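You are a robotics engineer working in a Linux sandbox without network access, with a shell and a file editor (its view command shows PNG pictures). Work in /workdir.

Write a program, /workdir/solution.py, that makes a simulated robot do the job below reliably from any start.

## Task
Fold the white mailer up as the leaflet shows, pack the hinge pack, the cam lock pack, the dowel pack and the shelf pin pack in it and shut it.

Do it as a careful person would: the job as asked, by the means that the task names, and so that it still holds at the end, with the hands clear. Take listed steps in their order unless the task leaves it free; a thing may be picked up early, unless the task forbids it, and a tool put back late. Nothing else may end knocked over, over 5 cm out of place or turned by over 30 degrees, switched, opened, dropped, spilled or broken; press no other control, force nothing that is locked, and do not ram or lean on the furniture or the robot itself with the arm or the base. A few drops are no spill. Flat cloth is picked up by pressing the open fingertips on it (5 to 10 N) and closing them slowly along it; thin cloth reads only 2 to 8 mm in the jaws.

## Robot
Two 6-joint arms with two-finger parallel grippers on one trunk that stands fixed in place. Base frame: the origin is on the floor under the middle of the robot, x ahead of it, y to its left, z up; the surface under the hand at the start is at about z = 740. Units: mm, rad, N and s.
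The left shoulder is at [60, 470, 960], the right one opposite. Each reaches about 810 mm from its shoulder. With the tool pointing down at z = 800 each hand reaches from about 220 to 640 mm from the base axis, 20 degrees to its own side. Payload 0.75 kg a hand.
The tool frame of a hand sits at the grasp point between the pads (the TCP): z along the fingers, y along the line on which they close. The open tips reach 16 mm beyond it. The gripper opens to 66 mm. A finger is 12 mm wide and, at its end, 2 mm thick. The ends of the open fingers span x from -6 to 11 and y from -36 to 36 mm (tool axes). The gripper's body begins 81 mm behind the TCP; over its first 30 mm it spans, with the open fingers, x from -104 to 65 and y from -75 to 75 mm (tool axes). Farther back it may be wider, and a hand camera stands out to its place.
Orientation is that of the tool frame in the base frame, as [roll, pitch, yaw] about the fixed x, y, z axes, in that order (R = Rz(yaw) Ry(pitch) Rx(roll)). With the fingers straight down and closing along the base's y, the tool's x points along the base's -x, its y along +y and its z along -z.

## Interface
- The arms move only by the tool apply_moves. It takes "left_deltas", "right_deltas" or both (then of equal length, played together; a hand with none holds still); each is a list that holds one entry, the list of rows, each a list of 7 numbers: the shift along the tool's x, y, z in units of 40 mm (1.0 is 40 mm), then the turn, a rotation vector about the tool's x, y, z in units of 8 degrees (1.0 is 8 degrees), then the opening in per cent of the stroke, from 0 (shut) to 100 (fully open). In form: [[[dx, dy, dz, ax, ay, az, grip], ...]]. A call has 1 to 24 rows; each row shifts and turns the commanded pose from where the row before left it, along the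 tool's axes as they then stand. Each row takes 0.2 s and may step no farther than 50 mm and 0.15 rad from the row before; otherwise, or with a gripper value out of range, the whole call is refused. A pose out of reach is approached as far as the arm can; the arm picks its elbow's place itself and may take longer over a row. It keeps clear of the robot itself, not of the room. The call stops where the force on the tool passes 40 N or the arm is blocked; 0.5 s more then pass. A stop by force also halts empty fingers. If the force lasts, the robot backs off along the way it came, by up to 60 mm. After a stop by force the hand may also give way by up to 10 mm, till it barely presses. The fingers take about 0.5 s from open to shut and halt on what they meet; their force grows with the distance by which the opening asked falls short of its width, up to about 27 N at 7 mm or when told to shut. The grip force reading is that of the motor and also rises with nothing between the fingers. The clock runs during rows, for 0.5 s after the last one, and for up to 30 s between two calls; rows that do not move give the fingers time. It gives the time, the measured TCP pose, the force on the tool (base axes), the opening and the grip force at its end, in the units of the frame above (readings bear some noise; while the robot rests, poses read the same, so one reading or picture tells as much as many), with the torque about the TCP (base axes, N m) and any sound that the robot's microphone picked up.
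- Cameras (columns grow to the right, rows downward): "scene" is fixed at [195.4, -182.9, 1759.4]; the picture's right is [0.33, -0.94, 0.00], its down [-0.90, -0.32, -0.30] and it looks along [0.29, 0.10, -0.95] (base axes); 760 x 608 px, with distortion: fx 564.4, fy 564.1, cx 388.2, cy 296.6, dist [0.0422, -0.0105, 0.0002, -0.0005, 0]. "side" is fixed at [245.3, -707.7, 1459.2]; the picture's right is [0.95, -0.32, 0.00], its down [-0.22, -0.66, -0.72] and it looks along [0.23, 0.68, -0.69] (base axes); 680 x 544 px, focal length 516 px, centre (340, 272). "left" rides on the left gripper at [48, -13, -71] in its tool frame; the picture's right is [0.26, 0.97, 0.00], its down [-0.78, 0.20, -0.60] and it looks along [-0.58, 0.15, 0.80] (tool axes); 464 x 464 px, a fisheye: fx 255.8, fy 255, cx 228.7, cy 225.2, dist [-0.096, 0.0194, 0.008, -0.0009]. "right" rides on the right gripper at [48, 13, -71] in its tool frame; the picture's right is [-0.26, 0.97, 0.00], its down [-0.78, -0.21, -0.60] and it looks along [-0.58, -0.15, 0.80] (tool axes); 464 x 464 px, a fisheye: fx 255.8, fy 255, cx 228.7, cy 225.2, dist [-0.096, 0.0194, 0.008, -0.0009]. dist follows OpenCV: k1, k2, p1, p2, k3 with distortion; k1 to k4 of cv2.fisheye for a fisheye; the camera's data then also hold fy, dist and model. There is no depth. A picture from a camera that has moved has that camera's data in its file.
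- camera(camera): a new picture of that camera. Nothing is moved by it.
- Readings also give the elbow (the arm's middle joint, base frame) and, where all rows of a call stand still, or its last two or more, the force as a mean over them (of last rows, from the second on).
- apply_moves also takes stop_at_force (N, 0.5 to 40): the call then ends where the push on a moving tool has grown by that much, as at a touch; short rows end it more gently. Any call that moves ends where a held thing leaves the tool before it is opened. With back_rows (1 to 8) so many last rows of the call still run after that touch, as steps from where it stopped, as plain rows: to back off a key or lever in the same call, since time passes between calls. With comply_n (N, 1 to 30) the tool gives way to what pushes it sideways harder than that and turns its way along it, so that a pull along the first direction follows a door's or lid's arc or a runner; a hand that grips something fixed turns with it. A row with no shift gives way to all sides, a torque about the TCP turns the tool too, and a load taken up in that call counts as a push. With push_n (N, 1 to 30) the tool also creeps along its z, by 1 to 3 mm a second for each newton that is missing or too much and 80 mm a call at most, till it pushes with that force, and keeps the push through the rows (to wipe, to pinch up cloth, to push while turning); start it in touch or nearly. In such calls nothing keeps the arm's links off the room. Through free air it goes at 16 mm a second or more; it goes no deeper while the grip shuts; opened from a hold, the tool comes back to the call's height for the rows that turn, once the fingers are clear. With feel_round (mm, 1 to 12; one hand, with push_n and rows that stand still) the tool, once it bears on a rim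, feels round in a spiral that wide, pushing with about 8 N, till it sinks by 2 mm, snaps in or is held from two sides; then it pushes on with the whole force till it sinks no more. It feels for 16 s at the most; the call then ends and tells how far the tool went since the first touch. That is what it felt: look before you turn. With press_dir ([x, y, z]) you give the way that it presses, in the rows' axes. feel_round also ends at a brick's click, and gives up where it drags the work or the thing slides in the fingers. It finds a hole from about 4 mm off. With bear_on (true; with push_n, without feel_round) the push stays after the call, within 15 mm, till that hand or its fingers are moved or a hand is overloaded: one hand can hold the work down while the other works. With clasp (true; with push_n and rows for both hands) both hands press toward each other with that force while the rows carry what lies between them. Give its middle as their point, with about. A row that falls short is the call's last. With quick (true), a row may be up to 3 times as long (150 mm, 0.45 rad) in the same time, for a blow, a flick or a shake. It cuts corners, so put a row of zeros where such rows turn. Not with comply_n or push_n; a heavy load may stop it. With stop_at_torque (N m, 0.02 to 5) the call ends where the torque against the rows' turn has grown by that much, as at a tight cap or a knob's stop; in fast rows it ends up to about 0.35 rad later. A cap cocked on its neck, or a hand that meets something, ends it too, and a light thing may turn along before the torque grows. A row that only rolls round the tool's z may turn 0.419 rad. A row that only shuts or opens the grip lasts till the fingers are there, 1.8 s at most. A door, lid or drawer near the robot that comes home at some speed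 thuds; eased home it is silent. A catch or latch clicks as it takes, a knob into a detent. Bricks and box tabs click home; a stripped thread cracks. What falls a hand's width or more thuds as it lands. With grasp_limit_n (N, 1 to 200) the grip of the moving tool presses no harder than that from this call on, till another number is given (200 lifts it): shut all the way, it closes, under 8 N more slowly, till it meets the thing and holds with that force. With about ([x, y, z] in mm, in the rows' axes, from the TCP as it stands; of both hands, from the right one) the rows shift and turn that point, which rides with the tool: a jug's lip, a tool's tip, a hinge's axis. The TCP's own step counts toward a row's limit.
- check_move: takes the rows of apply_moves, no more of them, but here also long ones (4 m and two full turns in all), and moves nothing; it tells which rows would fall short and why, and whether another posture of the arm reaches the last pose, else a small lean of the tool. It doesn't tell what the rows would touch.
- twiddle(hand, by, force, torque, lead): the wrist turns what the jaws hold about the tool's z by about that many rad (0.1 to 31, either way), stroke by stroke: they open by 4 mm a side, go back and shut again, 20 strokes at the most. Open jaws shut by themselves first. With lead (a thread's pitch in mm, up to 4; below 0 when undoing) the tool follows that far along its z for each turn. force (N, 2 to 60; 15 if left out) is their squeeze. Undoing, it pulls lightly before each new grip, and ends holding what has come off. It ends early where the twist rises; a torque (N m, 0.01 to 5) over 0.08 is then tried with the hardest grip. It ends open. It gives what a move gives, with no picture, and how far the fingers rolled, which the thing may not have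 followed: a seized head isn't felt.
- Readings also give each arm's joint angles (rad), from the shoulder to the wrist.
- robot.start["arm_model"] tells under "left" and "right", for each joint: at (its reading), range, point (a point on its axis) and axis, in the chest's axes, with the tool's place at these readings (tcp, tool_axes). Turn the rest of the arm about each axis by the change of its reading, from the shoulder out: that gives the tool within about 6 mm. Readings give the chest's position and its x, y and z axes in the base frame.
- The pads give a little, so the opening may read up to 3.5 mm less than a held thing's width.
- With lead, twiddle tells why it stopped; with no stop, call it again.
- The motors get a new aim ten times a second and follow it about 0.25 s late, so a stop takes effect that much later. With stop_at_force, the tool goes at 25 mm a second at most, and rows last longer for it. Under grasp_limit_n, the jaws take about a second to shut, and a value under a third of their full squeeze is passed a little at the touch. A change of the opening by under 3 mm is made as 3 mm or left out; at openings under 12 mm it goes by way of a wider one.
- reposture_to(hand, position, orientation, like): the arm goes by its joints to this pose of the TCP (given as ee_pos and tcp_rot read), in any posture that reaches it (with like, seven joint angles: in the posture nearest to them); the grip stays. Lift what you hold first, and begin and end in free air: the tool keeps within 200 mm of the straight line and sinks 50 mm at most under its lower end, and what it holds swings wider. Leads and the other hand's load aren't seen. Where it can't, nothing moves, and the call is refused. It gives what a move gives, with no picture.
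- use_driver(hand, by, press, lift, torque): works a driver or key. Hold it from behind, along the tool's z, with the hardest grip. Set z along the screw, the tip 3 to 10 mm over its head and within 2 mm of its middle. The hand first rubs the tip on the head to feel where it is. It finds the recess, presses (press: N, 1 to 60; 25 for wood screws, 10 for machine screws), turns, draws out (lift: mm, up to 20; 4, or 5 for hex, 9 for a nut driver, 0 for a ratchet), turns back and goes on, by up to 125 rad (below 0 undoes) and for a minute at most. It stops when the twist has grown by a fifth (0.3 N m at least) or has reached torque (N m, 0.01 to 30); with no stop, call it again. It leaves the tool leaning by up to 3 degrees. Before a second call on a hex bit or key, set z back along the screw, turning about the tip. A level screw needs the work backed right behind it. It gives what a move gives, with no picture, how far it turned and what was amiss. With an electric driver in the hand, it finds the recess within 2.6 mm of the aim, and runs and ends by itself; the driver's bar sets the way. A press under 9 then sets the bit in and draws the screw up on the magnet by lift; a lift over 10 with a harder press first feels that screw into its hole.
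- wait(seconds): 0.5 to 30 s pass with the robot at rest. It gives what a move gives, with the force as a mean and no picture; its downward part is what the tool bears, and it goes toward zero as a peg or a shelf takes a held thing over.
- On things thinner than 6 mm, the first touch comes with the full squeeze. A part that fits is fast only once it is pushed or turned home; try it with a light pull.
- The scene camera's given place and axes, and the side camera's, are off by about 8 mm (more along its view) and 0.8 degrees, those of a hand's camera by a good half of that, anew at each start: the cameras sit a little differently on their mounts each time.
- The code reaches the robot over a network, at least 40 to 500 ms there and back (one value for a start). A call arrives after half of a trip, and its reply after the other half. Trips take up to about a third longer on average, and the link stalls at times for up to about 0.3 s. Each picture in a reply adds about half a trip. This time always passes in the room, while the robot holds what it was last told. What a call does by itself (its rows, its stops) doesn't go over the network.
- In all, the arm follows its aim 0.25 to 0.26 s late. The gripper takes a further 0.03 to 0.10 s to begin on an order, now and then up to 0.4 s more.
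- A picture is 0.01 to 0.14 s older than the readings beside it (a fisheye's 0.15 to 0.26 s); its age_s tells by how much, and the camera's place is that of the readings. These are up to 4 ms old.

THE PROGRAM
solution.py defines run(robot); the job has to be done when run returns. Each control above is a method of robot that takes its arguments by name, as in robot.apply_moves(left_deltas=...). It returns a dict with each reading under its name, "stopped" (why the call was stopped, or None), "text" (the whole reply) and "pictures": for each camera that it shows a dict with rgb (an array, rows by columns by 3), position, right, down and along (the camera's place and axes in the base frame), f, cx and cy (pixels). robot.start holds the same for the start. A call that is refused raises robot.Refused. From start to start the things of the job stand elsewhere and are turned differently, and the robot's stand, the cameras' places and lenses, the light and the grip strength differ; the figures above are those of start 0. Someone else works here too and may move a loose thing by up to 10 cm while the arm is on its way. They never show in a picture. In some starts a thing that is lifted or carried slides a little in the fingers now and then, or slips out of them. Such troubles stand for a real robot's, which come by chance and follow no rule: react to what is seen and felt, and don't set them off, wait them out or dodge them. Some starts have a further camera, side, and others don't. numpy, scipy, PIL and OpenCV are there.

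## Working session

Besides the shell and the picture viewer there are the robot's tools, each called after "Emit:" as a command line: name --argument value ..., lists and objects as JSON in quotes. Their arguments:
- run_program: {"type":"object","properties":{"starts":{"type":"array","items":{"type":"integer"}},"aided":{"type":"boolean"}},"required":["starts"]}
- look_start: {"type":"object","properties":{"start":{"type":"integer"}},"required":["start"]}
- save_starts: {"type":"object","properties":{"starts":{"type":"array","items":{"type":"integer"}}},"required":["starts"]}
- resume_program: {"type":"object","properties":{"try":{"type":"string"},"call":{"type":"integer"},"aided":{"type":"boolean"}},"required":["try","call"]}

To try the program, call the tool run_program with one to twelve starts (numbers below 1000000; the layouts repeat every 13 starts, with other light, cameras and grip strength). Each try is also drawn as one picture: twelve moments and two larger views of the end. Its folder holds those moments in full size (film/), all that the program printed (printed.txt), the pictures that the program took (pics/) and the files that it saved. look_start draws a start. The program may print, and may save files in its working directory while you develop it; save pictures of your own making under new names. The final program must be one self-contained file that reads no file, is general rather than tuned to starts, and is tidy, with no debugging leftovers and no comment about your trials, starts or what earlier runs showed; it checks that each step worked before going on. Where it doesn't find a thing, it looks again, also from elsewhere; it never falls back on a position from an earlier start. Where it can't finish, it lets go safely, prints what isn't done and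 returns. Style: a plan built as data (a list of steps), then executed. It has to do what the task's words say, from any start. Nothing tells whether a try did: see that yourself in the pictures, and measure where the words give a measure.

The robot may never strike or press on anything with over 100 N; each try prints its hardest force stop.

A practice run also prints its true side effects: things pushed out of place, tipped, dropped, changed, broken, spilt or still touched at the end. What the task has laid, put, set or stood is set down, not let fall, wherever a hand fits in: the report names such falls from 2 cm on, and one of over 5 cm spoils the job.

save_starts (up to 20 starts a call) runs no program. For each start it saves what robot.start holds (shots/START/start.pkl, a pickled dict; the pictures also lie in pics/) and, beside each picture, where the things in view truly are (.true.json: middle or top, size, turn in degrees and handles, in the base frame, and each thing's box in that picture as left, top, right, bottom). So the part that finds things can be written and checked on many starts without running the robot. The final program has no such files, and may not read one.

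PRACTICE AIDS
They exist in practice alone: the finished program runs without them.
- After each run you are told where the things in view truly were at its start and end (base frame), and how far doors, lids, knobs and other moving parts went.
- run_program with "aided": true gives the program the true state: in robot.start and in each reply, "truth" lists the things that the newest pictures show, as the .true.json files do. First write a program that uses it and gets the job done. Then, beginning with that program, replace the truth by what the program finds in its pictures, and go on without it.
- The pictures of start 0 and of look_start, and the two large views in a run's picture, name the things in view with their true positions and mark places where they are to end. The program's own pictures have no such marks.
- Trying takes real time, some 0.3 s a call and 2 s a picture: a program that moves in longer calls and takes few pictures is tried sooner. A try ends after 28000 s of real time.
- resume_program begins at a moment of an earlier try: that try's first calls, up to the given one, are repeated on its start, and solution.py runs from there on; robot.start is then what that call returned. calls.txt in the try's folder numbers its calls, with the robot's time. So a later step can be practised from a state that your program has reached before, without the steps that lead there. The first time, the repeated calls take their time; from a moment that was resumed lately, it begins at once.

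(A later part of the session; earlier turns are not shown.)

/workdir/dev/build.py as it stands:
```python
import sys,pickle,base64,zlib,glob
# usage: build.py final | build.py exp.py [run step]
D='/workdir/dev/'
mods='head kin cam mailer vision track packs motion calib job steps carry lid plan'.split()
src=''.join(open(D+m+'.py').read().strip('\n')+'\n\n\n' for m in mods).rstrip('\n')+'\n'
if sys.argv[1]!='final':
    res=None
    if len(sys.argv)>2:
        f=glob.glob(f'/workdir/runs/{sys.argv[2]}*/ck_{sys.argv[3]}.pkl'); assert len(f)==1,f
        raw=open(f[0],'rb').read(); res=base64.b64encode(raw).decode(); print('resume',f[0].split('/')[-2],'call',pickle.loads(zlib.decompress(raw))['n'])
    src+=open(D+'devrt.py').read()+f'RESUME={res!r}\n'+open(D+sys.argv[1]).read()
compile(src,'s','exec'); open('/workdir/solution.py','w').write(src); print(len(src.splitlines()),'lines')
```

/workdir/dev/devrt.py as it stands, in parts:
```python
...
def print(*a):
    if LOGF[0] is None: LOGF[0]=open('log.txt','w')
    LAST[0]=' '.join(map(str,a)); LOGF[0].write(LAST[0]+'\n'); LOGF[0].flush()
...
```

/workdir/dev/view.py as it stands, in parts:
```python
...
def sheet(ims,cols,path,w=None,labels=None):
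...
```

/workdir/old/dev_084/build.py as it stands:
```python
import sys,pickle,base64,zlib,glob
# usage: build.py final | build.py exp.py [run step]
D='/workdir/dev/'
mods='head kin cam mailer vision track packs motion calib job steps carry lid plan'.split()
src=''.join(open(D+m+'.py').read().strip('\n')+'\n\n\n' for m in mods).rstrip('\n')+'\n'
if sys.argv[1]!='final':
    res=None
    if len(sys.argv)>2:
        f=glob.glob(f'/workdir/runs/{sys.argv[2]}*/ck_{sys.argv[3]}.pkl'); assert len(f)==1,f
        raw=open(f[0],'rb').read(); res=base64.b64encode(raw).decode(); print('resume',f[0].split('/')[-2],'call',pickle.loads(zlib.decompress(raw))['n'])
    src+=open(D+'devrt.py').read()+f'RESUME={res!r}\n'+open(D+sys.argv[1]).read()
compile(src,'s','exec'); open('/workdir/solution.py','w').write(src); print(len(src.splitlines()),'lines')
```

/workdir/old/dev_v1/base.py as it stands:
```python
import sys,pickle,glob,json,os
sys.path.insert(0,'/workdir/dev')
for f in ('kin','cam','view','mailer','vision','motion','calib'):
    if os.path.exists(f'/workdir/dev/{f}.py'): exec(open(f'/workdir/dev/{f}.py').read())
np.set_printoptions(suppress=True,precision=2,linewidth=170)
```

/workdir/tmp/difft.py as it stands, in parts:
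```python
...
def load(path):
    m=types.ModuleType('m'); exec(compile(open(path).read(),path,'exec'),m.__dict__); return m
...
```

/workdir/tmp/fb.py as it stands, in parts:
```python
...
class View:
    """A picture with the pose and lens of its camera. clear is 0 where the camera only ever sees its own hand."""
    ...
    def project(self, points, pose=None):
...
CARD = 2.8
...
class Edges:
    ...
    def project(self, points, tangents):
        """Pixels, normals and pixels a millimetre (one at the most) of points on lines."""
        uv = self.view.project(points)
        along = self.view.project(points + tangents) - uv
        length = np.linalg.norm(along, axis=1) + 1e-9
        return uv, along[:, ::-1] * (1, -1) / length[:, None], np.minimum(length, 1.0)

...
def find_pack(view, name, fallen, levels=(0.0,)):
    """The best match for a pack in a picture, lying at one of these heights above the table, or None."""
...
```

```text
truly, at the start (base frame, mm): white mailer middle [356.0, -55.0, 741.0], turned -76.0 degrees; hinge pack middle [509.0, 297.0, 751.0], turned -142.0 degrees; white mailer inside top [360.0, -54.0, 743.0], turned -76.0 degrees; cam lock pack middle [251.0, 288.0, 749.0], turned -109.0 degrees; dowel pack middle [251.0, -309.0, 749.0], turned 49.0 degrees; shelf pin pack middle [548.0, -317.0, 748.0], turned -9.0 degrees; white mailer right inner wall middle [402.0, -243.0, 741.0], turned to 0.0 degrees (shut 90.0, open 0.0); white mailer right wall top middle [394.0, -212.0, 741.0], turned to 0.0 degrees (shut 90.0, open 0.0); white mailer right outer wall middle [386.0, -180.0, 741.0], turned to -0.0 degrees (shut 90.0, open 0.0); white mailer left inner wall middle [310.0, 132.0, 741.0], turned to 0.0 degrees (shut 90.0, open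 0.0); white mailer left wall top middle [317.0, 101.0, 741.0], turned to 0.0 degrees (shut 90.0, open 0.0); white mailer left outer wall middle [325.0, 69.0, 741.0], turned to -0.0 degrees (shut 90.0, open 0.0); white mailer right front ear middle [302.0, -192.0, 741.0], turned to -0.0 degrees (shut 90.0, open 0.0); white mailer left back ear middle [409.0, 81.0, 741.0], turned to 0.0 degrees (shut 90.0, open 0.0); white mailer right back ear middle [467.0, -151.0, 741.0], turned to 0.0 degrees (shut 90.0, open 0.0); white mailer left front ear middle [245.0, 41.0, 741.0], turned to -0.0 degrees (shut 90.0, open 0.0)
truly, at the end (base frame, mm): white mailer middle [367.0, -1.0, 741.0], turned -89.0 degrees; hinge pack middle [365.0, 30.0, 754.0], turned 1.0 degrees; white mailer inside top [371.0, -1.0, 743.0], turned -89.0 degrees; cam lock pack middle [367.0, 33.0, 774.0], turned 2.0 degrees; dowel pack middle [366.0, -33.0, 752.0], turned -180.0 degrees; shelf pin pack middle [370.0, -32.0, 769.0], turned 1.0 degrees; white mailer right wall top middle [368.0, -96.0, 801.0], turned to 90.2 degrees (shut 90.0, open 0.0); white mailer left wall top middle [366.0, 94.0, 801.0], turned to 89.0 degrees (shut 90.0, open 0.0); white mailer right outer wall middle [368.0, -99.0, 771.0], turned to 89.5 degrees (shut 90.0, open 0.0); white mailer right front ear middle [337.0, -97.0, 770.0], turned to 89.5 degrees (shut 90.0, open 0.0); white mailer left outer wall middle [365.0, 98.0, 771.0], turned to 89.5 degrees (shut 90.0, open 0.0); white mailer left front ear middle [334.0, 94.0, 770.0], turned to 89.5 degrees (shut 90.0, open 0.0); white mailer right inner wall middle [368.0, -92.0, 771.0], turned to 89.1 degrees (shut 90.0, open 0.0); white mailer right lid wing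 middle [369.0, -86.0, 777.0], turned to 94.6 degrees (shut 90.0, open 0.0); white mailer left inner wall middle [366.0, 90.0, 772.0], turned to 90.3 degrees (shut 90.0, open 0.0); white mailer left lid wing middle [366.0, 84.0, 777.0], turned to 94.7 degrees (shut 90.0, open 0.0)
truly, parts that move: white mailer right inner wall turns from 90 (shut) to 0 (open) degrees: 0 at the start, 0 to 109.1 on the way, 89.1 at the end; white mailer right wall top turns from 90 (shut) to 0 (open) degrees: 0 at the start, 0 to 98.1 on the way, 90.2 at the end; white mailer right outer wall turns from 90 (shut) to 0 (open) degrees: -0 at the start, -0 to 90.4 on the way, 89.5 at the end; white mailer left inner wall turns from 90 (shut) to 0 (open) degrees: 0 at the start, 0 to 111.3 on the way, 90.3 at the end; white mailer left wall top turns from 90 (shut) to 0 (open) degrees: 0 at the start, -0.8 to 97.5 on the way, 89 at the end; white mailer left outer wall turns from 90 (shut) to 0 (open) degrees: -0 at the start, -0.3 to 90.5 on the way, 89.5 at the end; white mailer right front ear turns from 90 (shut) to 0 (open) degrees: -0 at the start, -17.4 to 140.9 on the way, 89.5 at the end; white mailer left back ear turns from 90 (shut) to 0 (open) degrees: 0 at the start, -7.3 to 132.5 on the way, 89.5 at the end
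Trouble while trying to make room: off the pack: stopped in row 4 (left hand): the force on the tool passed its limit at 51 N (the readings are from after the stop); the commanded pose is now the measured one.
Trouble while trying to pack the cam lock pack: carry: stopped in row 7 (left hand): the held thing left the tool; the commanded pose is now the measured one.
The mailer is folded, packed and shut.

start 121: the program ran to its end; ended at 1201 s after 417 calls; force stops 0; side effects: none; picture: runs/087_start121/film.png
truly, at the start (base frame, mm): white mailer middle [330.0, 42.0, 741.0], turned -86.0 degrees; hinge pack middle [310.0, 368.0, 751.0], turned -146.0 degrees; white mailer inside top [334.0, 42.0, 743.0], turned -86.0 degrees; cam lock pack middle [442.0, 282.0, 749.0], turned 2.0 degrees; dowel pack middle [369.0, -250.0, 749.0], turned 126.0 degrees; shelf pin pack middle [506.0, -282.0, 748.0], turned -17.0 degrees; white mailer right inner wall middle [343.0, -151.0, 741.0], turned to 0.0 degrees (shut 90.0, open 0.0); white mailer right wall top middle [341.0, -118.0, 741.0], turned to 0.0 degrees (shut 90.0, open 0.0); white mailer right outer wall middle [339.0, -86.0, 741.0], turned to -0.0 degrees (shut 90.0, open 0.0); white mailer right front ear middle [254.0, -83.0, 741.0], turned to -0.0 degrees (shut 90.0, open 0.0); white mailer right back ear middle [423.0, -72.0, 741.0], turned to 0.0 degrees (shut 90.0, open 0.0); white mailer left outer wall middle [321.0, 170.0, 741.0], turned to -0.0 degrees (shut 90.0, open 0.0); white mailer left wall top middle [319.0, 203.0, 741.0], turned to 0.0 degrees (shut 90.0, open 0.0); white mailer left front ear middle [238.0, 156.0, 741.0], turned to -0.0 degrees (shut 90.0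, open 0.0); white mailer left back ear middle [406.0, 168.0, 741.0], turned to 0.0 degrees (shut 90.0, open 0.0); white mailer left inner wall middle [317.0, 235.0, 741.0], turned to 0.0 degrees (shut 90.0, open 0.0)
truly, at the end (base frame, mm): white mailer middle [371.0, -4.0, 741.0], turned -92.0 degrees; hinge pack middle [372.0, 28.0, 754.0], turned -2.0 degrees; cam lock pack middle [371.0, 29.0, 774.0], turned 178.0 degrees; dowel pack middle [370.0, -38.0, 752.0], turned -3.0 degrees; shelf pin pack middle [372.0, -40.0, 769.0], turned -1.0 degrees; white mailer left wall top middle [374.0, 92.0, 800.0], turned to 90.7 degrees (shut 90.0, open 0.0); white mailer right wall top middle [367.0, -99.0, 801.0], turned to 90.0 degrees (shut 90.0, open 0.0); white mailer left outer wall middle [374.0, 95.0, 771.0], turned to 89.5 degrees (shut 90.0, open 0.0); white mailer left front ear middle [342.0, 93.0, 770.0], turned to 89.5 degrees (shut 90.0, open 0.0); white mailer right outer wall middle [367.0, -102.0, 771.0], turned to 89.5 degrees (shut 90.0, open 0.0); white mailer right front ear middle [336.0, -97.0, 770.0], turned to 89.5 degrees (shut 90.0, open 0.0); white mailer left inner wall middle [374.0, 88.0, 771.0], turned to 88.7 degrees (shut 90.0, open 0.0); white mailer left lid wing middle [374.0, 82.0, 778.0], turned to 94.3 degrees (shut 90.0, open 0.0); white mailer right inner wall middle [368.0, -95.0, 772.0], turned to 89.3 degrees (shut 90.0, open 0.0); white mailer right lid wing middle [368.0, -90.0, 777.0], turned to 91.1 degrees (shut 90.0, open 0.0); white mailer left back ear middle [405.0, 90.0, 769.0], turned to 89.5 degrees (shut 90.0, open 0.0)
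truly, parts that move: white mailer right inner wall turns from 90 (shut) to 0 (open) degrees: 0 at the start, 0 to 107.7 on the way, 89.3 at the end; white mailer right wall top turns from 90 (shut) to 0 (open) degrees: 0 at the start, 0 to 99.2 on the way, 90 at the end; white mailer right outer wall turns from 90 (shut) to 0 (open) degrees: -0 at the start, -0 to 90.4 on the way, 89.5 at the end; white mailer right front ear turns from 90 (shut) to 0 (open) degrees: -0 at the start, -19.2 to 140.8 on the way, 89.5 at the end; white mailer right back ear turns from 90 (shut) to 0 (open) degrees: 0 at the start, -1.1 to 131.1 on the way, 89.5 at the end; white mailer left outer wall turns from 90 (shut) to 0 (open) degrees: -0 at the start, -0.4 to 90.4 on the way, 89.5 at the end; white mailer left wall top turns from 90 (shut) to 0 (open) degrees: 0 at the start, -0.8 to 98.5 on the way, 90.7 at the end; white mailer left front ear turns from 90 (shut) to 0 (open) degrees: -0 at the start, -39 to 137.7 on the way, 89.5 at the end
The mailer is folded, packed and shut.

start 122: the program ran to its end; ended at 1098 s after 401 calls; force stops 0; side effects: none; picture: runs/087_start122/film.png
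truly, at the start (base frame, mm): white mailer middle [366.0, -1.0, 741.0], turned -57.0 degrees; hinge pack middle [447.0, 282.0, 751.0], turned 172.0 degrees; white mailer inside top [369.0, 2.0, 743.0], turned -57.0 degrees; cam lock pack middle [416.0, 372.0, 749.0], turned -59.0 degrees; dowel pack middle [467.0, -377.0, 749.0], turned 127.0 degrees; shelf pin pack middle [529.0, -250.0, 748.0], turned 14.0 degrees; white mailer left back ear middle [371.0, 146.0, 741.0], turned to 0.0 degrees (shut 90.0, open 0.0); white mailer left lid wing middle [450.0, 184.0, 741.0], turned to 0.0 degrees (shut 90.0, open 0.0); white mailer left wall top middle [278.0, 134.0, 741.0], turned to 0.0 degrees (shut 90.0, open 0.0); white mailer left outer wall middle [296.0, 107.0, 741.0], turned to -0.0 degrees (shut 90.0, open 0.0); white mailer left inner wall middle [260.0, 161.0, 741.0], turned to 0.0 degrees (shut 90.0, open 0.0); white mailer back wall middle [438.0, 46.0, 741.0], turned to -0.0 degrees (shut 90.0, open 0.0); white mailer lid middle [508.0, 92.0, 741.0], turned to -0.0 degrees (shut 90.0, open 0.0); white mailer tuck flap middle [576.0, 136.0, 741.0], turned to -0.0 degrees (shut 90.0, open 0.0); white mailer left front ear middle [229.0, 54.0, 741.0], turned to -0.0 degrees (shut 90.0, open 0.0); white mailer front wall middle [294.0, -47.0, 741.0], turned to 0.0 degrees (shut 90.0, open 0.0)
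truly, at the end (base frame, mm): white mailer middle [378.0, 1.0, 741.0], turned -91.0 degrees; hinge pack middle [380.0, 33.0, 754.0], turned -1.0 degrees; white mailer inside top [382.0, 1.0, 743.0], turned -91.0 degrees; cam lock pack middle [378.0, 31.0, 774.0], turned 179.0 degrees; dowel pack middle [387.0, -34.0, 752.0], turned -1.0 degrees; shelf pin pack middle [380.0, -37.0, 769.0], turned -1.0 degrees; white mailer left wall top middle [380.0, 96.0, 800.0], turned to 91.5 degrees (shut 90.0, open 0.0); white mailer right wall top middle [377.0, -94.0, 800.0], turned to 90.5 degrees (shut 90.0, open 0.0); white mailer left outer wall middle [380.0, 99.0, 771.0], turned to 89.5 degrees (shut 90.0, open 0.0); white mailer left front ear middle [348.0, 96.0, 770.0], turned to 89.5 degrees (shut 90.0, open 0.0); white mailer right outer wall middle [377.0, -98.0, 771.0], turned to 89.5 degrees (shut 90.0, open 0.0); white mailer left inner wall middle [379.0, 92.0, 771.0], turned to 87.8 degrees (shut 90.0, open 0.0); white mailer right front ear middle [345.0, -94.0, 770.0], turned to 89.5 degrees (shut 90.0, open 0.0); white mailer left lid wing middle [380.0, 86.0, 777.0], turned to 93.9 degrees (shut 90.0, open 0.0); white mailer right inner wall middle [377.0, -91.0, 771.0], turned to 88.8 degrees (shut 90.0, open 0.0); white mailer left back ear middle [410.0, 95.0, 769.0], turned to 89.5 degrees (shut 90.0, open 0.0)
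truly, parts that move: white mailer left back ear turns from 90 (shut) to 0 (open) degrees: 0 at the start, -7.4 to 136.6 on the way, 89.5 at the end; white mailer left lid wing turns from 90 (shut) to 0 (open) degrees: 0 at the start, 0 to 159.7 on the way, 93.9 at the end; white mailer left wall top turns from 90 (shut) to 0 (open) degrees: 0 at the start, -0.7 to 98.1 on the way, 91.5 at the end; white mailer left outer wall turns from 90 (shut) to 0 (open) degrees: -0 at the start, -0.2 to 90.5 on the way, 89.5 at the end; white mailer left inner wall turns from 90 (shut) to 0 (open) degrees: 0 at the start, 0 to 109.5 on the way, 87.8 at the end; white mailer back wall turns from 90 (shut) to 0 (open) degrees: -0 at the start, -0 to 91.3 on the way, 91.2 at the end; white mailer lid turns from 90 (shut) to 0 (open) degrees: -0 at the start, -9.1 to 91.1 on the way, 91.1 at the end; white mailer tuck flap turns from 90 (shut) to 0 (open) degrees: -0 at the start, -0 to 123.4 on the way, 88.4 at the end
The mailer is folded, packed and shut.

start 123: the program ran to its end; ended at 1126 s after 502 calls; force stops 0; side effects: none; picture: runs/087_start123/film.png
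truly, at the start (base frame, mm): white mailer middle [357.0, -32.0, 741.0], turned -115.0 degrees; hinge pack middle [526.0, 344.0, 751.0], turned -166.0 degrees; white mailer inside top [361.0, -34.0, 743.0], turned -115.0 degrees; cam lock pack middle [401.0, 339.0, 749.0], turned 7.0 degrees; dowel pack middle [488.0, -304.0, 749.0], turned -102.0 degrees; shelf pin pack middle [260.0, -329.0, 748.0], turned 141.0 degrees; white mailer right back ear middle [382.0, -177.0, 741.0], turned to 0.0 degrees (shut 90.0, open 0.0); white mailer back wall middle [435.0, -69.0, 741.0], turned to -0.0 degrees (shut 90.0, open 0.0); white mailer right outer wall middle [302.0, -148.0, 741.0], turned to -0.0 degrees (shut 90.0, open 0.0); white mailer right lid wing middle [465.0, -204.0, 741.0], turned to 0.0 degrees (shut 90.0, open 0.0); white mailer left front ear middle [332.0, 112.0, 741.0], turned to -0.0 degrees (shut 90.0, open 0.0); white mailer right wall top middle [288.0, -177.0, 741.0], turned to 0.0 degrees (shut 90.0, open 0.0); white mailer lid middle [511.0, -105.0, 741.0], turned to -0.0 degrees (shut 90.0, open 0.0); white mailer right inner wall middle [275.0, -207.0, 741.0], turned to 0.0 degrees (shut 90.0, open 0.0); white mailer left outer wall middle [412.0, 84.0, 741.0], turned to -0.0 degrees (shut 90.0, open 0.0); white mailer left wall top middle [426.0, 113.0, 741.0], turned to 0.0 degrees (shut 90.0, open 0.0)
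truly, at the end (base frame, mm): white mailer middle [378.0, -7.0, 741.0], turned -82.0 degrees; hinge pack middle [373.0, 25.0, 754.0], turned -171.0 degrees; white mailer inside top [382.0, -6.0, 743.0], turned -82.0 degrees; cam lock pack middle [368.0, 31.0, 774.0], turned 8.0 degrees; dowel pack middle [383.0, -30.0, 752.0], turned 8.0 degrees; shelf pin pack middle [275.0, -420.0, 748.0], turned 142.0 degrees; white mailer right lid wing middle [444.0, -108.0, 856.0], turned to -0.0 degrees (shut 90.0, open 0.0); white mailer left lid wing middle [414.0, 108.0, 856.0], turned to 0.1 degrees (shut 90.0, open 0.0); white mailer right wall top middle [391.0, -101.0, 800.0], turned to 92.4 degrees (shut 90.0, open 0.0); white mailer left wall top middle [365.0, 88.0, 800.0], turned to 91.6 degrees (shut 90.0, open 0.0); white mailer right outer wall middle [391.0, -104.0, 771.0], turned to 89.5 degrees (shut 90.0, open 0.0); white mailer left outer wall middle [364.0, 91.0, 771.0], turned to 89.5 degrees (shut 90.0, open 0.0); white mailer right inner wall middle [390.0, -97.0, 771.0], turned to 86.9 degrees (shut 90.0, open 0.0); white mailer left inner wall middle [365.0, 84.0, 771.0], turned to 87.7 degrees (shut 90.0, open 0.0); white mailer right back ear middle [422.0, -97.0, 770.0], turned to 89.5 degrees (shut 90.0, open 0.0); white mailer tuck flap middle [422.0, -1.0, 936.0], turned to -1.4 degrees (shut 90.0, open 0.0)
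truly, parts that move: white mailer right back ear turns from 90 (shut) to 0 (open) degrees: 0 at the start, -1 to 132.4 on the way, 89.5 at the end; white mailer back wall turns from 90 (shut) to 0 (open) degrees: -0 at the start, -0 to 89.4 on the way, 89.1 at the end; white mailer right outer wall turns from 90 (shut) to 0 (open) degrees: -0 at the start, -0 to 90.4 on the way, 89.5 at the end; white mailer right lid wing turns from 90 (shut) to 0 (open) degrees: 0 at the start, 0 to 1.3 on the way, -0 at the end; white mailer left front ear turns from 90 (shut) to 0 (open) degrees: -0 at the start, -38.8 to 136.8 on the way, 89.5 at the end; white mailer right wall top turns from 90 (shut) to 0 (open) degrees: 0 at the start, 0 to 97.9 on the way, 92.4 at the end; white mailer lid turns from 90 (shut) to 0 (open) degrees: -0 at the start, -0 to 22 on the way, 6.7 at the end; white mailer right inner wall turns from 90 (shut) to 0 (open) degrees: 0 at the start, 0 to 109.9 on the way, 86.9 at the end
Could not pack the dowel pack: it did not work in 4 attempts.
Not done: pack the dowel pack; pack the shelf pin pack; fold the left wing; fold the tuck flap; fold the right wing; tuck the lid in; press the lid shut.
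```

```bash
cd /workdir; ls runs/087_start123/pics | sed -n '1,400p' | grep png | tr '\n' ' '; echo; awk '{printf "%s ", $1":"substr($4,1,3)} END{print ""}' runs/087_start123/calls.txt | cut -c2300-
```

```text
000_left.png 000_right.png 000_scene.png 000_side.png 004_scene.png 006_scene.png 007_side.png 009_left.png 012_left.png 014_left.png 017_left.png 019_left.png 022_left.png 024_left.png 027_scene.png 029_right.png 032_right.png 034_right.png 037_right.png 039_right.png 042_right.png 044_right.png 047_scene.png 049_scene.png 050_side.png 052_left.png 053_right.png 055_left.png 056_right.png 059_left.png 060_right.png 063_left.png 073_right.png 084_right.png 093_scene.png 094_side.png 096_left.png 097_right.png 099_left.png 100_right.png 103_left.png 104_right.png 106_scene.png 107_left.png 108_right.png 114_scene.png 115_left.png 116_right.png 123_scene.png 124_left.png 125_right.png 135_scene.png 136_left.png 137_right.png 160_scene.png 161_left.png 162_right.png 192_scene.png 193_left.png 194_right.png 203_scene.png 204_left.png 205_right.png 223_scene.png 224_left.png 225_right.png 243_scene.png 244_left.png 245_right.png 284_scene.png 285_left.png 286_right.png 322_scene.png 323_left.png 324_right.png 327_left.png 337_scene.png 338_left.png 339_right.png 341_left.png 350_scene.png 351_left.png 352_right.png 354_right.png 363_scene.png 364_left.png 365_right.png 368_left.png 373_right.png 377_scene.png 378_side.png 380_left.png 381_right.png 383_left.png 384_right.png 386_left.png 387_right.png 412_scene.png 413_left.png 414_right.png 417_left.png 422_right.png 426_scene.png 427_side.png 429_left.png 430_right.png 432_left.png 433_right.png 435_left.png 436_right.png 461_scene.png 462_left.png 463_right.png 466_left.png 471_right.png 475_scene.png 476_side.png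 478_left.png 479_right.png 481_left.png 482_right.png 484_left.png 485_right.png 510_scene.png 511_left.png 512_right.png 515_left.png 520_right.png 524_scene.png 525_side.png 527_left.png 528_right.png 530_left.png 531_right.png 533_left.png 534_right.png 
 302:app 303:app 304:app 305:app 306:app 307:cam 308:cam 309:cam 310:app 311:cam 312:app 313:app 314:app 315:app 316:app 317:app 318:app 319:app 320:cam 321:cam 322:cam 323:app 324:app 325:cam 326:app 327:app 328:app 329:app 330:cam 331:app 332:app 333:app 334:cam 335:cam 336:app 337:cam 338:cam 339:app 340:cam 341:cam 342:app 343:cam 344:cam 345:app 346:app 347:app 348:app 349:app 350:app 351:app 352:app 353:app 354:app 355:app 356:app 357:app 358:app 359:app 360:app 361:app 362:app 363:app 364:app 365:app 366:app 367:app 368:cam 369:cam 370:cam 371:app 372:app 373:cam 374:app 375:app 376:app 377:app 378:cam 379:app 380:app 381:app 382:cam 383:cam 384:app 385:cam 386:cam 387:app 388:cam 389:cam 390:app 391:cam 392:cam 393:app 394:app 395:app 396:app 397:app 398:app 399:app 400:app 401:app 402:app 403:app 404:app 405:app 406:app 407:app 408:app 409:app 410:app 411:app 412:app 413:app 414:app 415:app 416:app 417:cam 418:cam 419:cam 420:app 421:app 422:cam 423:app 424:app 425:app 426:app 427:cam 428:app 429:app 430:app 431:cam 432:cam 433:app 434:cam 435:cam 436:app 437:cam 438:cam 439:app 440:cam 441:cam 442:app 443:app 444:app 445:app 446:app 447:app 448:app 449:app 450:app 451:app 452:app 453:app 454:app 455:app 456:app 457:app 458:app 459:app 460:app 461:app 462:app 463:app 464:app 465:app 466:cam 467:cam 468:cam 469:app 470:app 471:cam 472:app 473:app 474:app 475:app 476:cam 477:app 478:app 479:app 480:cam 481:cam 482:app 483:cam 484:cam 485:app 486:cam 487:cam 488:app 489:cam 490:cam 491:app 492:app 493:app 494:app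 495:app 496:app 497:rep 498:app 499:app 500:app 501:app 502:rep 
```

```bash
cd /workdir; cat > tmp/p123.py <<'E'
exec(open('/workdir/dev/base.py').read())
D='runs/087_start123/pics/'
names=['354_right','363_scene','364_left','365_right','368_left','373_right','377_scene','378_side']
ims=[]
for n in names:
    im=cv2.imread(D+n+'.png')[...,::-1]; J=json.load(open(D+n+'.json')); J['rgb']=im
    v=View(J)
    if 'scene' in n or 'side' in n:
        u,w=v.project(np.array([378,-7,770.])); h=int(J['f']*0.15); c=cv2.getRectSubPix(np.ascontiguousarray(im),(2*h,2*h),(float(u),float(w)))
    else: c=im
    ims.append(c)
    for lv in ({CARD},):
        p=find_pack(v,'dowel pack',False,lv); print(n,p and np.round(p,2))
sheet(ims,4,'tmp/s.png',400,names)
E
python3 tmp/p123.py
```

```text
354_right [ 475.16 -341.02    1.27    2.8     0.54]
363_scene None
364_left None
365_right None
368_left [387.68 -38.53   1.52   2.8    0.37]
373_right [371.95 -51.86   1.41   2.8    0.33]
377_scene None
378_side [370.19 -43.22   0.07   2.8    0.31]
```

View /workdir/tmp/s.png

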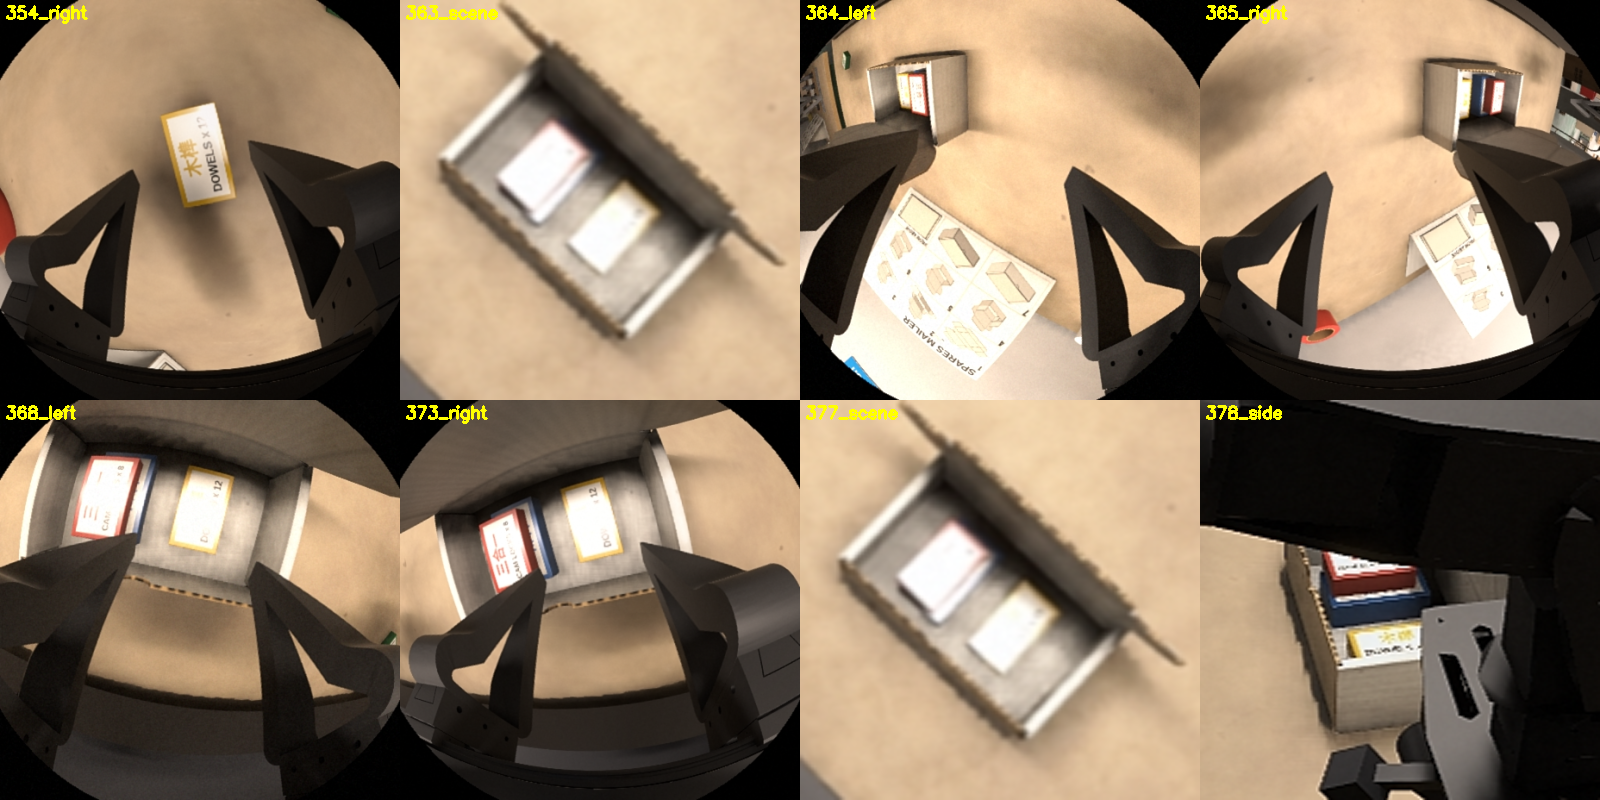

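```bash
cd /workdir; cat > dev/e4.py <<'E'
_run=run
def run(robot):
    _run(robot)
E
python3 dev/build.py whole.py; cat dev/lid.py
```

```text
2133 lines
# ---------------------------------------------------------------- shutting the lid
def lean_lid_back(job, hand):
    """A lid that leans forward would jam its wing on the side wall."""
    side = job.side(hand)

    def before(angle, force=0.0, pace=10.0):
        point, normal = on_panel('lid', {**job.mailer.folds, 'lid': angle}, 70, LID_CREASE + 66, 1.0)
        return side.way(point, leaning(70, heading(-32)), -BACK, pace=pace, press=-normal, force=force)

    first = before(job.fold('lid') + 16, pace=20)
    job.go('lean the lid back', hand,
           job.toward(hand, backed(first, 110, 40)) + [first, before(0, 1.5)] + [before(-14, 3)] * 5)
    job.go('off the lid', hand, [before(0), first, backed(first, 110)])
    job.mailer = job.mailer.folded({'lid': 0.0})


def bend_wing(job, hand):
    """Pushes a wing of the lid so far round that it springs back to square."""
    side = job.side(hand)

    def behind(angle, force, pace=9.0):
        lid = job.fold('lid') + force * np.interp(angle, (0, 40, 100, 160), (2.6, 1.6, 0.0, -2.9))
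        folds = {**job.mailer.folds, 'lid': lid, 'right wing': angle}
        reach, height = np.interp(angle, (100, 150), (39, 42)), np.interp(angle, (75, 120), (58, 66))
        point, normal = on_panel('right wing', folds, WING_CREASE + reach, LID_CREASE + height)
        turn = np.interp(angle, (-26, 10, 160), (8, -26, -34))
        return side.way(point, leaning(70, heading(turn)), -BACK, pace=pace, press=normal, force=force)

    first, upto = job.fold(hand + ' wing') - 26, 159 + 4 * job.attempt
    hold_front(job, OTHER[hand])
    if job.fold('lid') > 5 and job.fold(hand + ' wing') < 12:
        lean_lid_back(job, hand)
    job.go('behind the wing', hand, job.toward(hand, backed(behind(first, 0), 70, 40)) + [behind(first, 0, 20)])
    job.go('bend the wing', hand, [behind(a, 3.0) for a in (0, 25, 50, 75, 100, 120, 140, upto) if a > first])
    job.dwell(6)
    job.go('ease off', hand, [behind(a, 0, 14) for a in (140, 115, 90, 70)]
           + [backed(behind(70, 0), 70), job.ready(hand)])
    off_front(job, OTHER[hand])


def bend_flap(job, hand):
    """Pinches the tuck flap by its corner and turns it over."""
    side, first = job.side(hand), job.fold('flap')

    def pinch(angle, grip=0.0, pace=10.0):
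        folds = {**job.mailer.folds, 'flap': angle}
        point, along = on_panel('flap', folds, 54, FLAP_CREASE + 17, 0.0)[0], Mailer(0, 0, 0, folds).along(BACK, 'flap')
        return side.way(point, 0.47 * along + 0.88 * OUT, along, grip, pace=pace)

    hold_front(job, OTHER[hand])
    job.go('pinch the flap', hand,
           job.toward(hand, backed(pinch(first, 40), 100, 30)) + [pinch(first, 40, 15)] * 2 + [pinch(first)] * 3)
    job.go('bend the flap', hand, [pinch(a, pace=20) for a in (20, 40, 60, 80, 94 + 4 * job.attempt) if a > first])
    job.dwell(4)
    job.go('ease off', hand, [pinch(a, pace=30) for a in (75, 52)] + [pinch(52, 24)] * 3)
    job.go('off the flap', hand, [backed(pinch(52, 24), 70, 15)] + job.away(hand, pinch(52)))
    off_front(job, OTHER[hand])


def tuck_lid(job, hand, x=-28.0):
    """The jaws go over the lid's front crease: one finger steers the tuck flap in, the other brings the lid down."""
    side = job.side(hand)

    def jaws(point, finger, lean, grip, push):
        wrist = leaning(lean, -BACK) + 0.3 * OUT
        way = side.way(point, wrist, np.cross(wrist, leaning(90 + lean, -BACK)), grip, finger, 7.0)
        return way._replace(push=side.axes @ (0.0, *push))

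    def on_flap(lid, flap, push=(0.0, 0.0)):
        point = on_panel('flap', {'back': 90, 'lid': lid, 'flap': flap}, x, FLAP_CREASE + 29)[0]
        lean = lid - np.degrees(np.arccos((29 * np.sin(np.radians(flap)) + 2) / 42))
        return jaws(point, -BACK, max(lean, 0), 42.0, push)

    def on_lid(lid, lean, grip, force):
        point, normal = on_panel('lid', {'back': 90, 'lid': lid}, x, FLAP_CREASE - 40)
        return jaws(point, BACK, lean, grip, force * normal[1:])

    pin_wall(job, OTHER[hand])
    first = on_flap(job.fold('lid'), job.fold('flap'))
    over = lifted(first, 22, 30)
    beside = over._replace(p=over.p + side.axes @ (190, -20, 0))
    job.go('over the flap', hand, job.toward(hand, beside) + [over, lifted(first, 6, 10)])
    job.follow('steer the flap in', hand, [on_flap(*pose) for pose in (
        (10, 68), (18, 77, (0, -1)), (27, 86, (0, -2)), (36, 95, (0, -2)), (44, 104, (2, -3)), (50, 112, (3, -3)),
        (55, 117, (3, -3)), (60, 118, (3, -3)), (65, 116, (3, -3)), (69, 112, (2, -3))) if pose[0] > job.fold('lid')])
    job.follow('bring the lid down', hand,
               [on_lid(70, 20, 54, 5), on_lid(71, 16, 66, 6), on_lid(76, 10, 66, 7), on_lid(80, 6, 66, 8)])
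    job.go('off the lid', hand, [lifted(job.here(hand), 6, 4), lifted(job.here(hand), 75, 12), job.ready(hand)])
    job.let_go(OTHER[hand])


def press_lid(job, hand):
    """Presses the lid flush with the walls, then gives it time to show whether it stays there."""
    side, lid = job.side(hand), job.fold('lid')

    def on_lid(angle, force):
        point = on_panel('lid', {'back': 90, 'lid': angle}, 20, FLAP_CREASE - 16)[0]
        return side.way(point, leaning(12, OUT), -BACK, pace=6, press=-UP, force=force)

    job.go('over the lid', hand, job.toward(hand, lifted(on_lid(lid, 0), 40)) + [lifted(on_lid(lid, 0), 6, 12)])
    job.follow('press the lid home', hand,
               [on_lid(angle, force + job.attempt) for angle, force in ((82, 2), (87, 3), (90, 4), (90.5, 4))])
    job.dwell(8)
    job.go('off the lid', hand, [lifted(job.here(hand), 4, 4), lifted(job.here(hand), 60, 20), job.ready(hand)])
    job.dwell(10)
```

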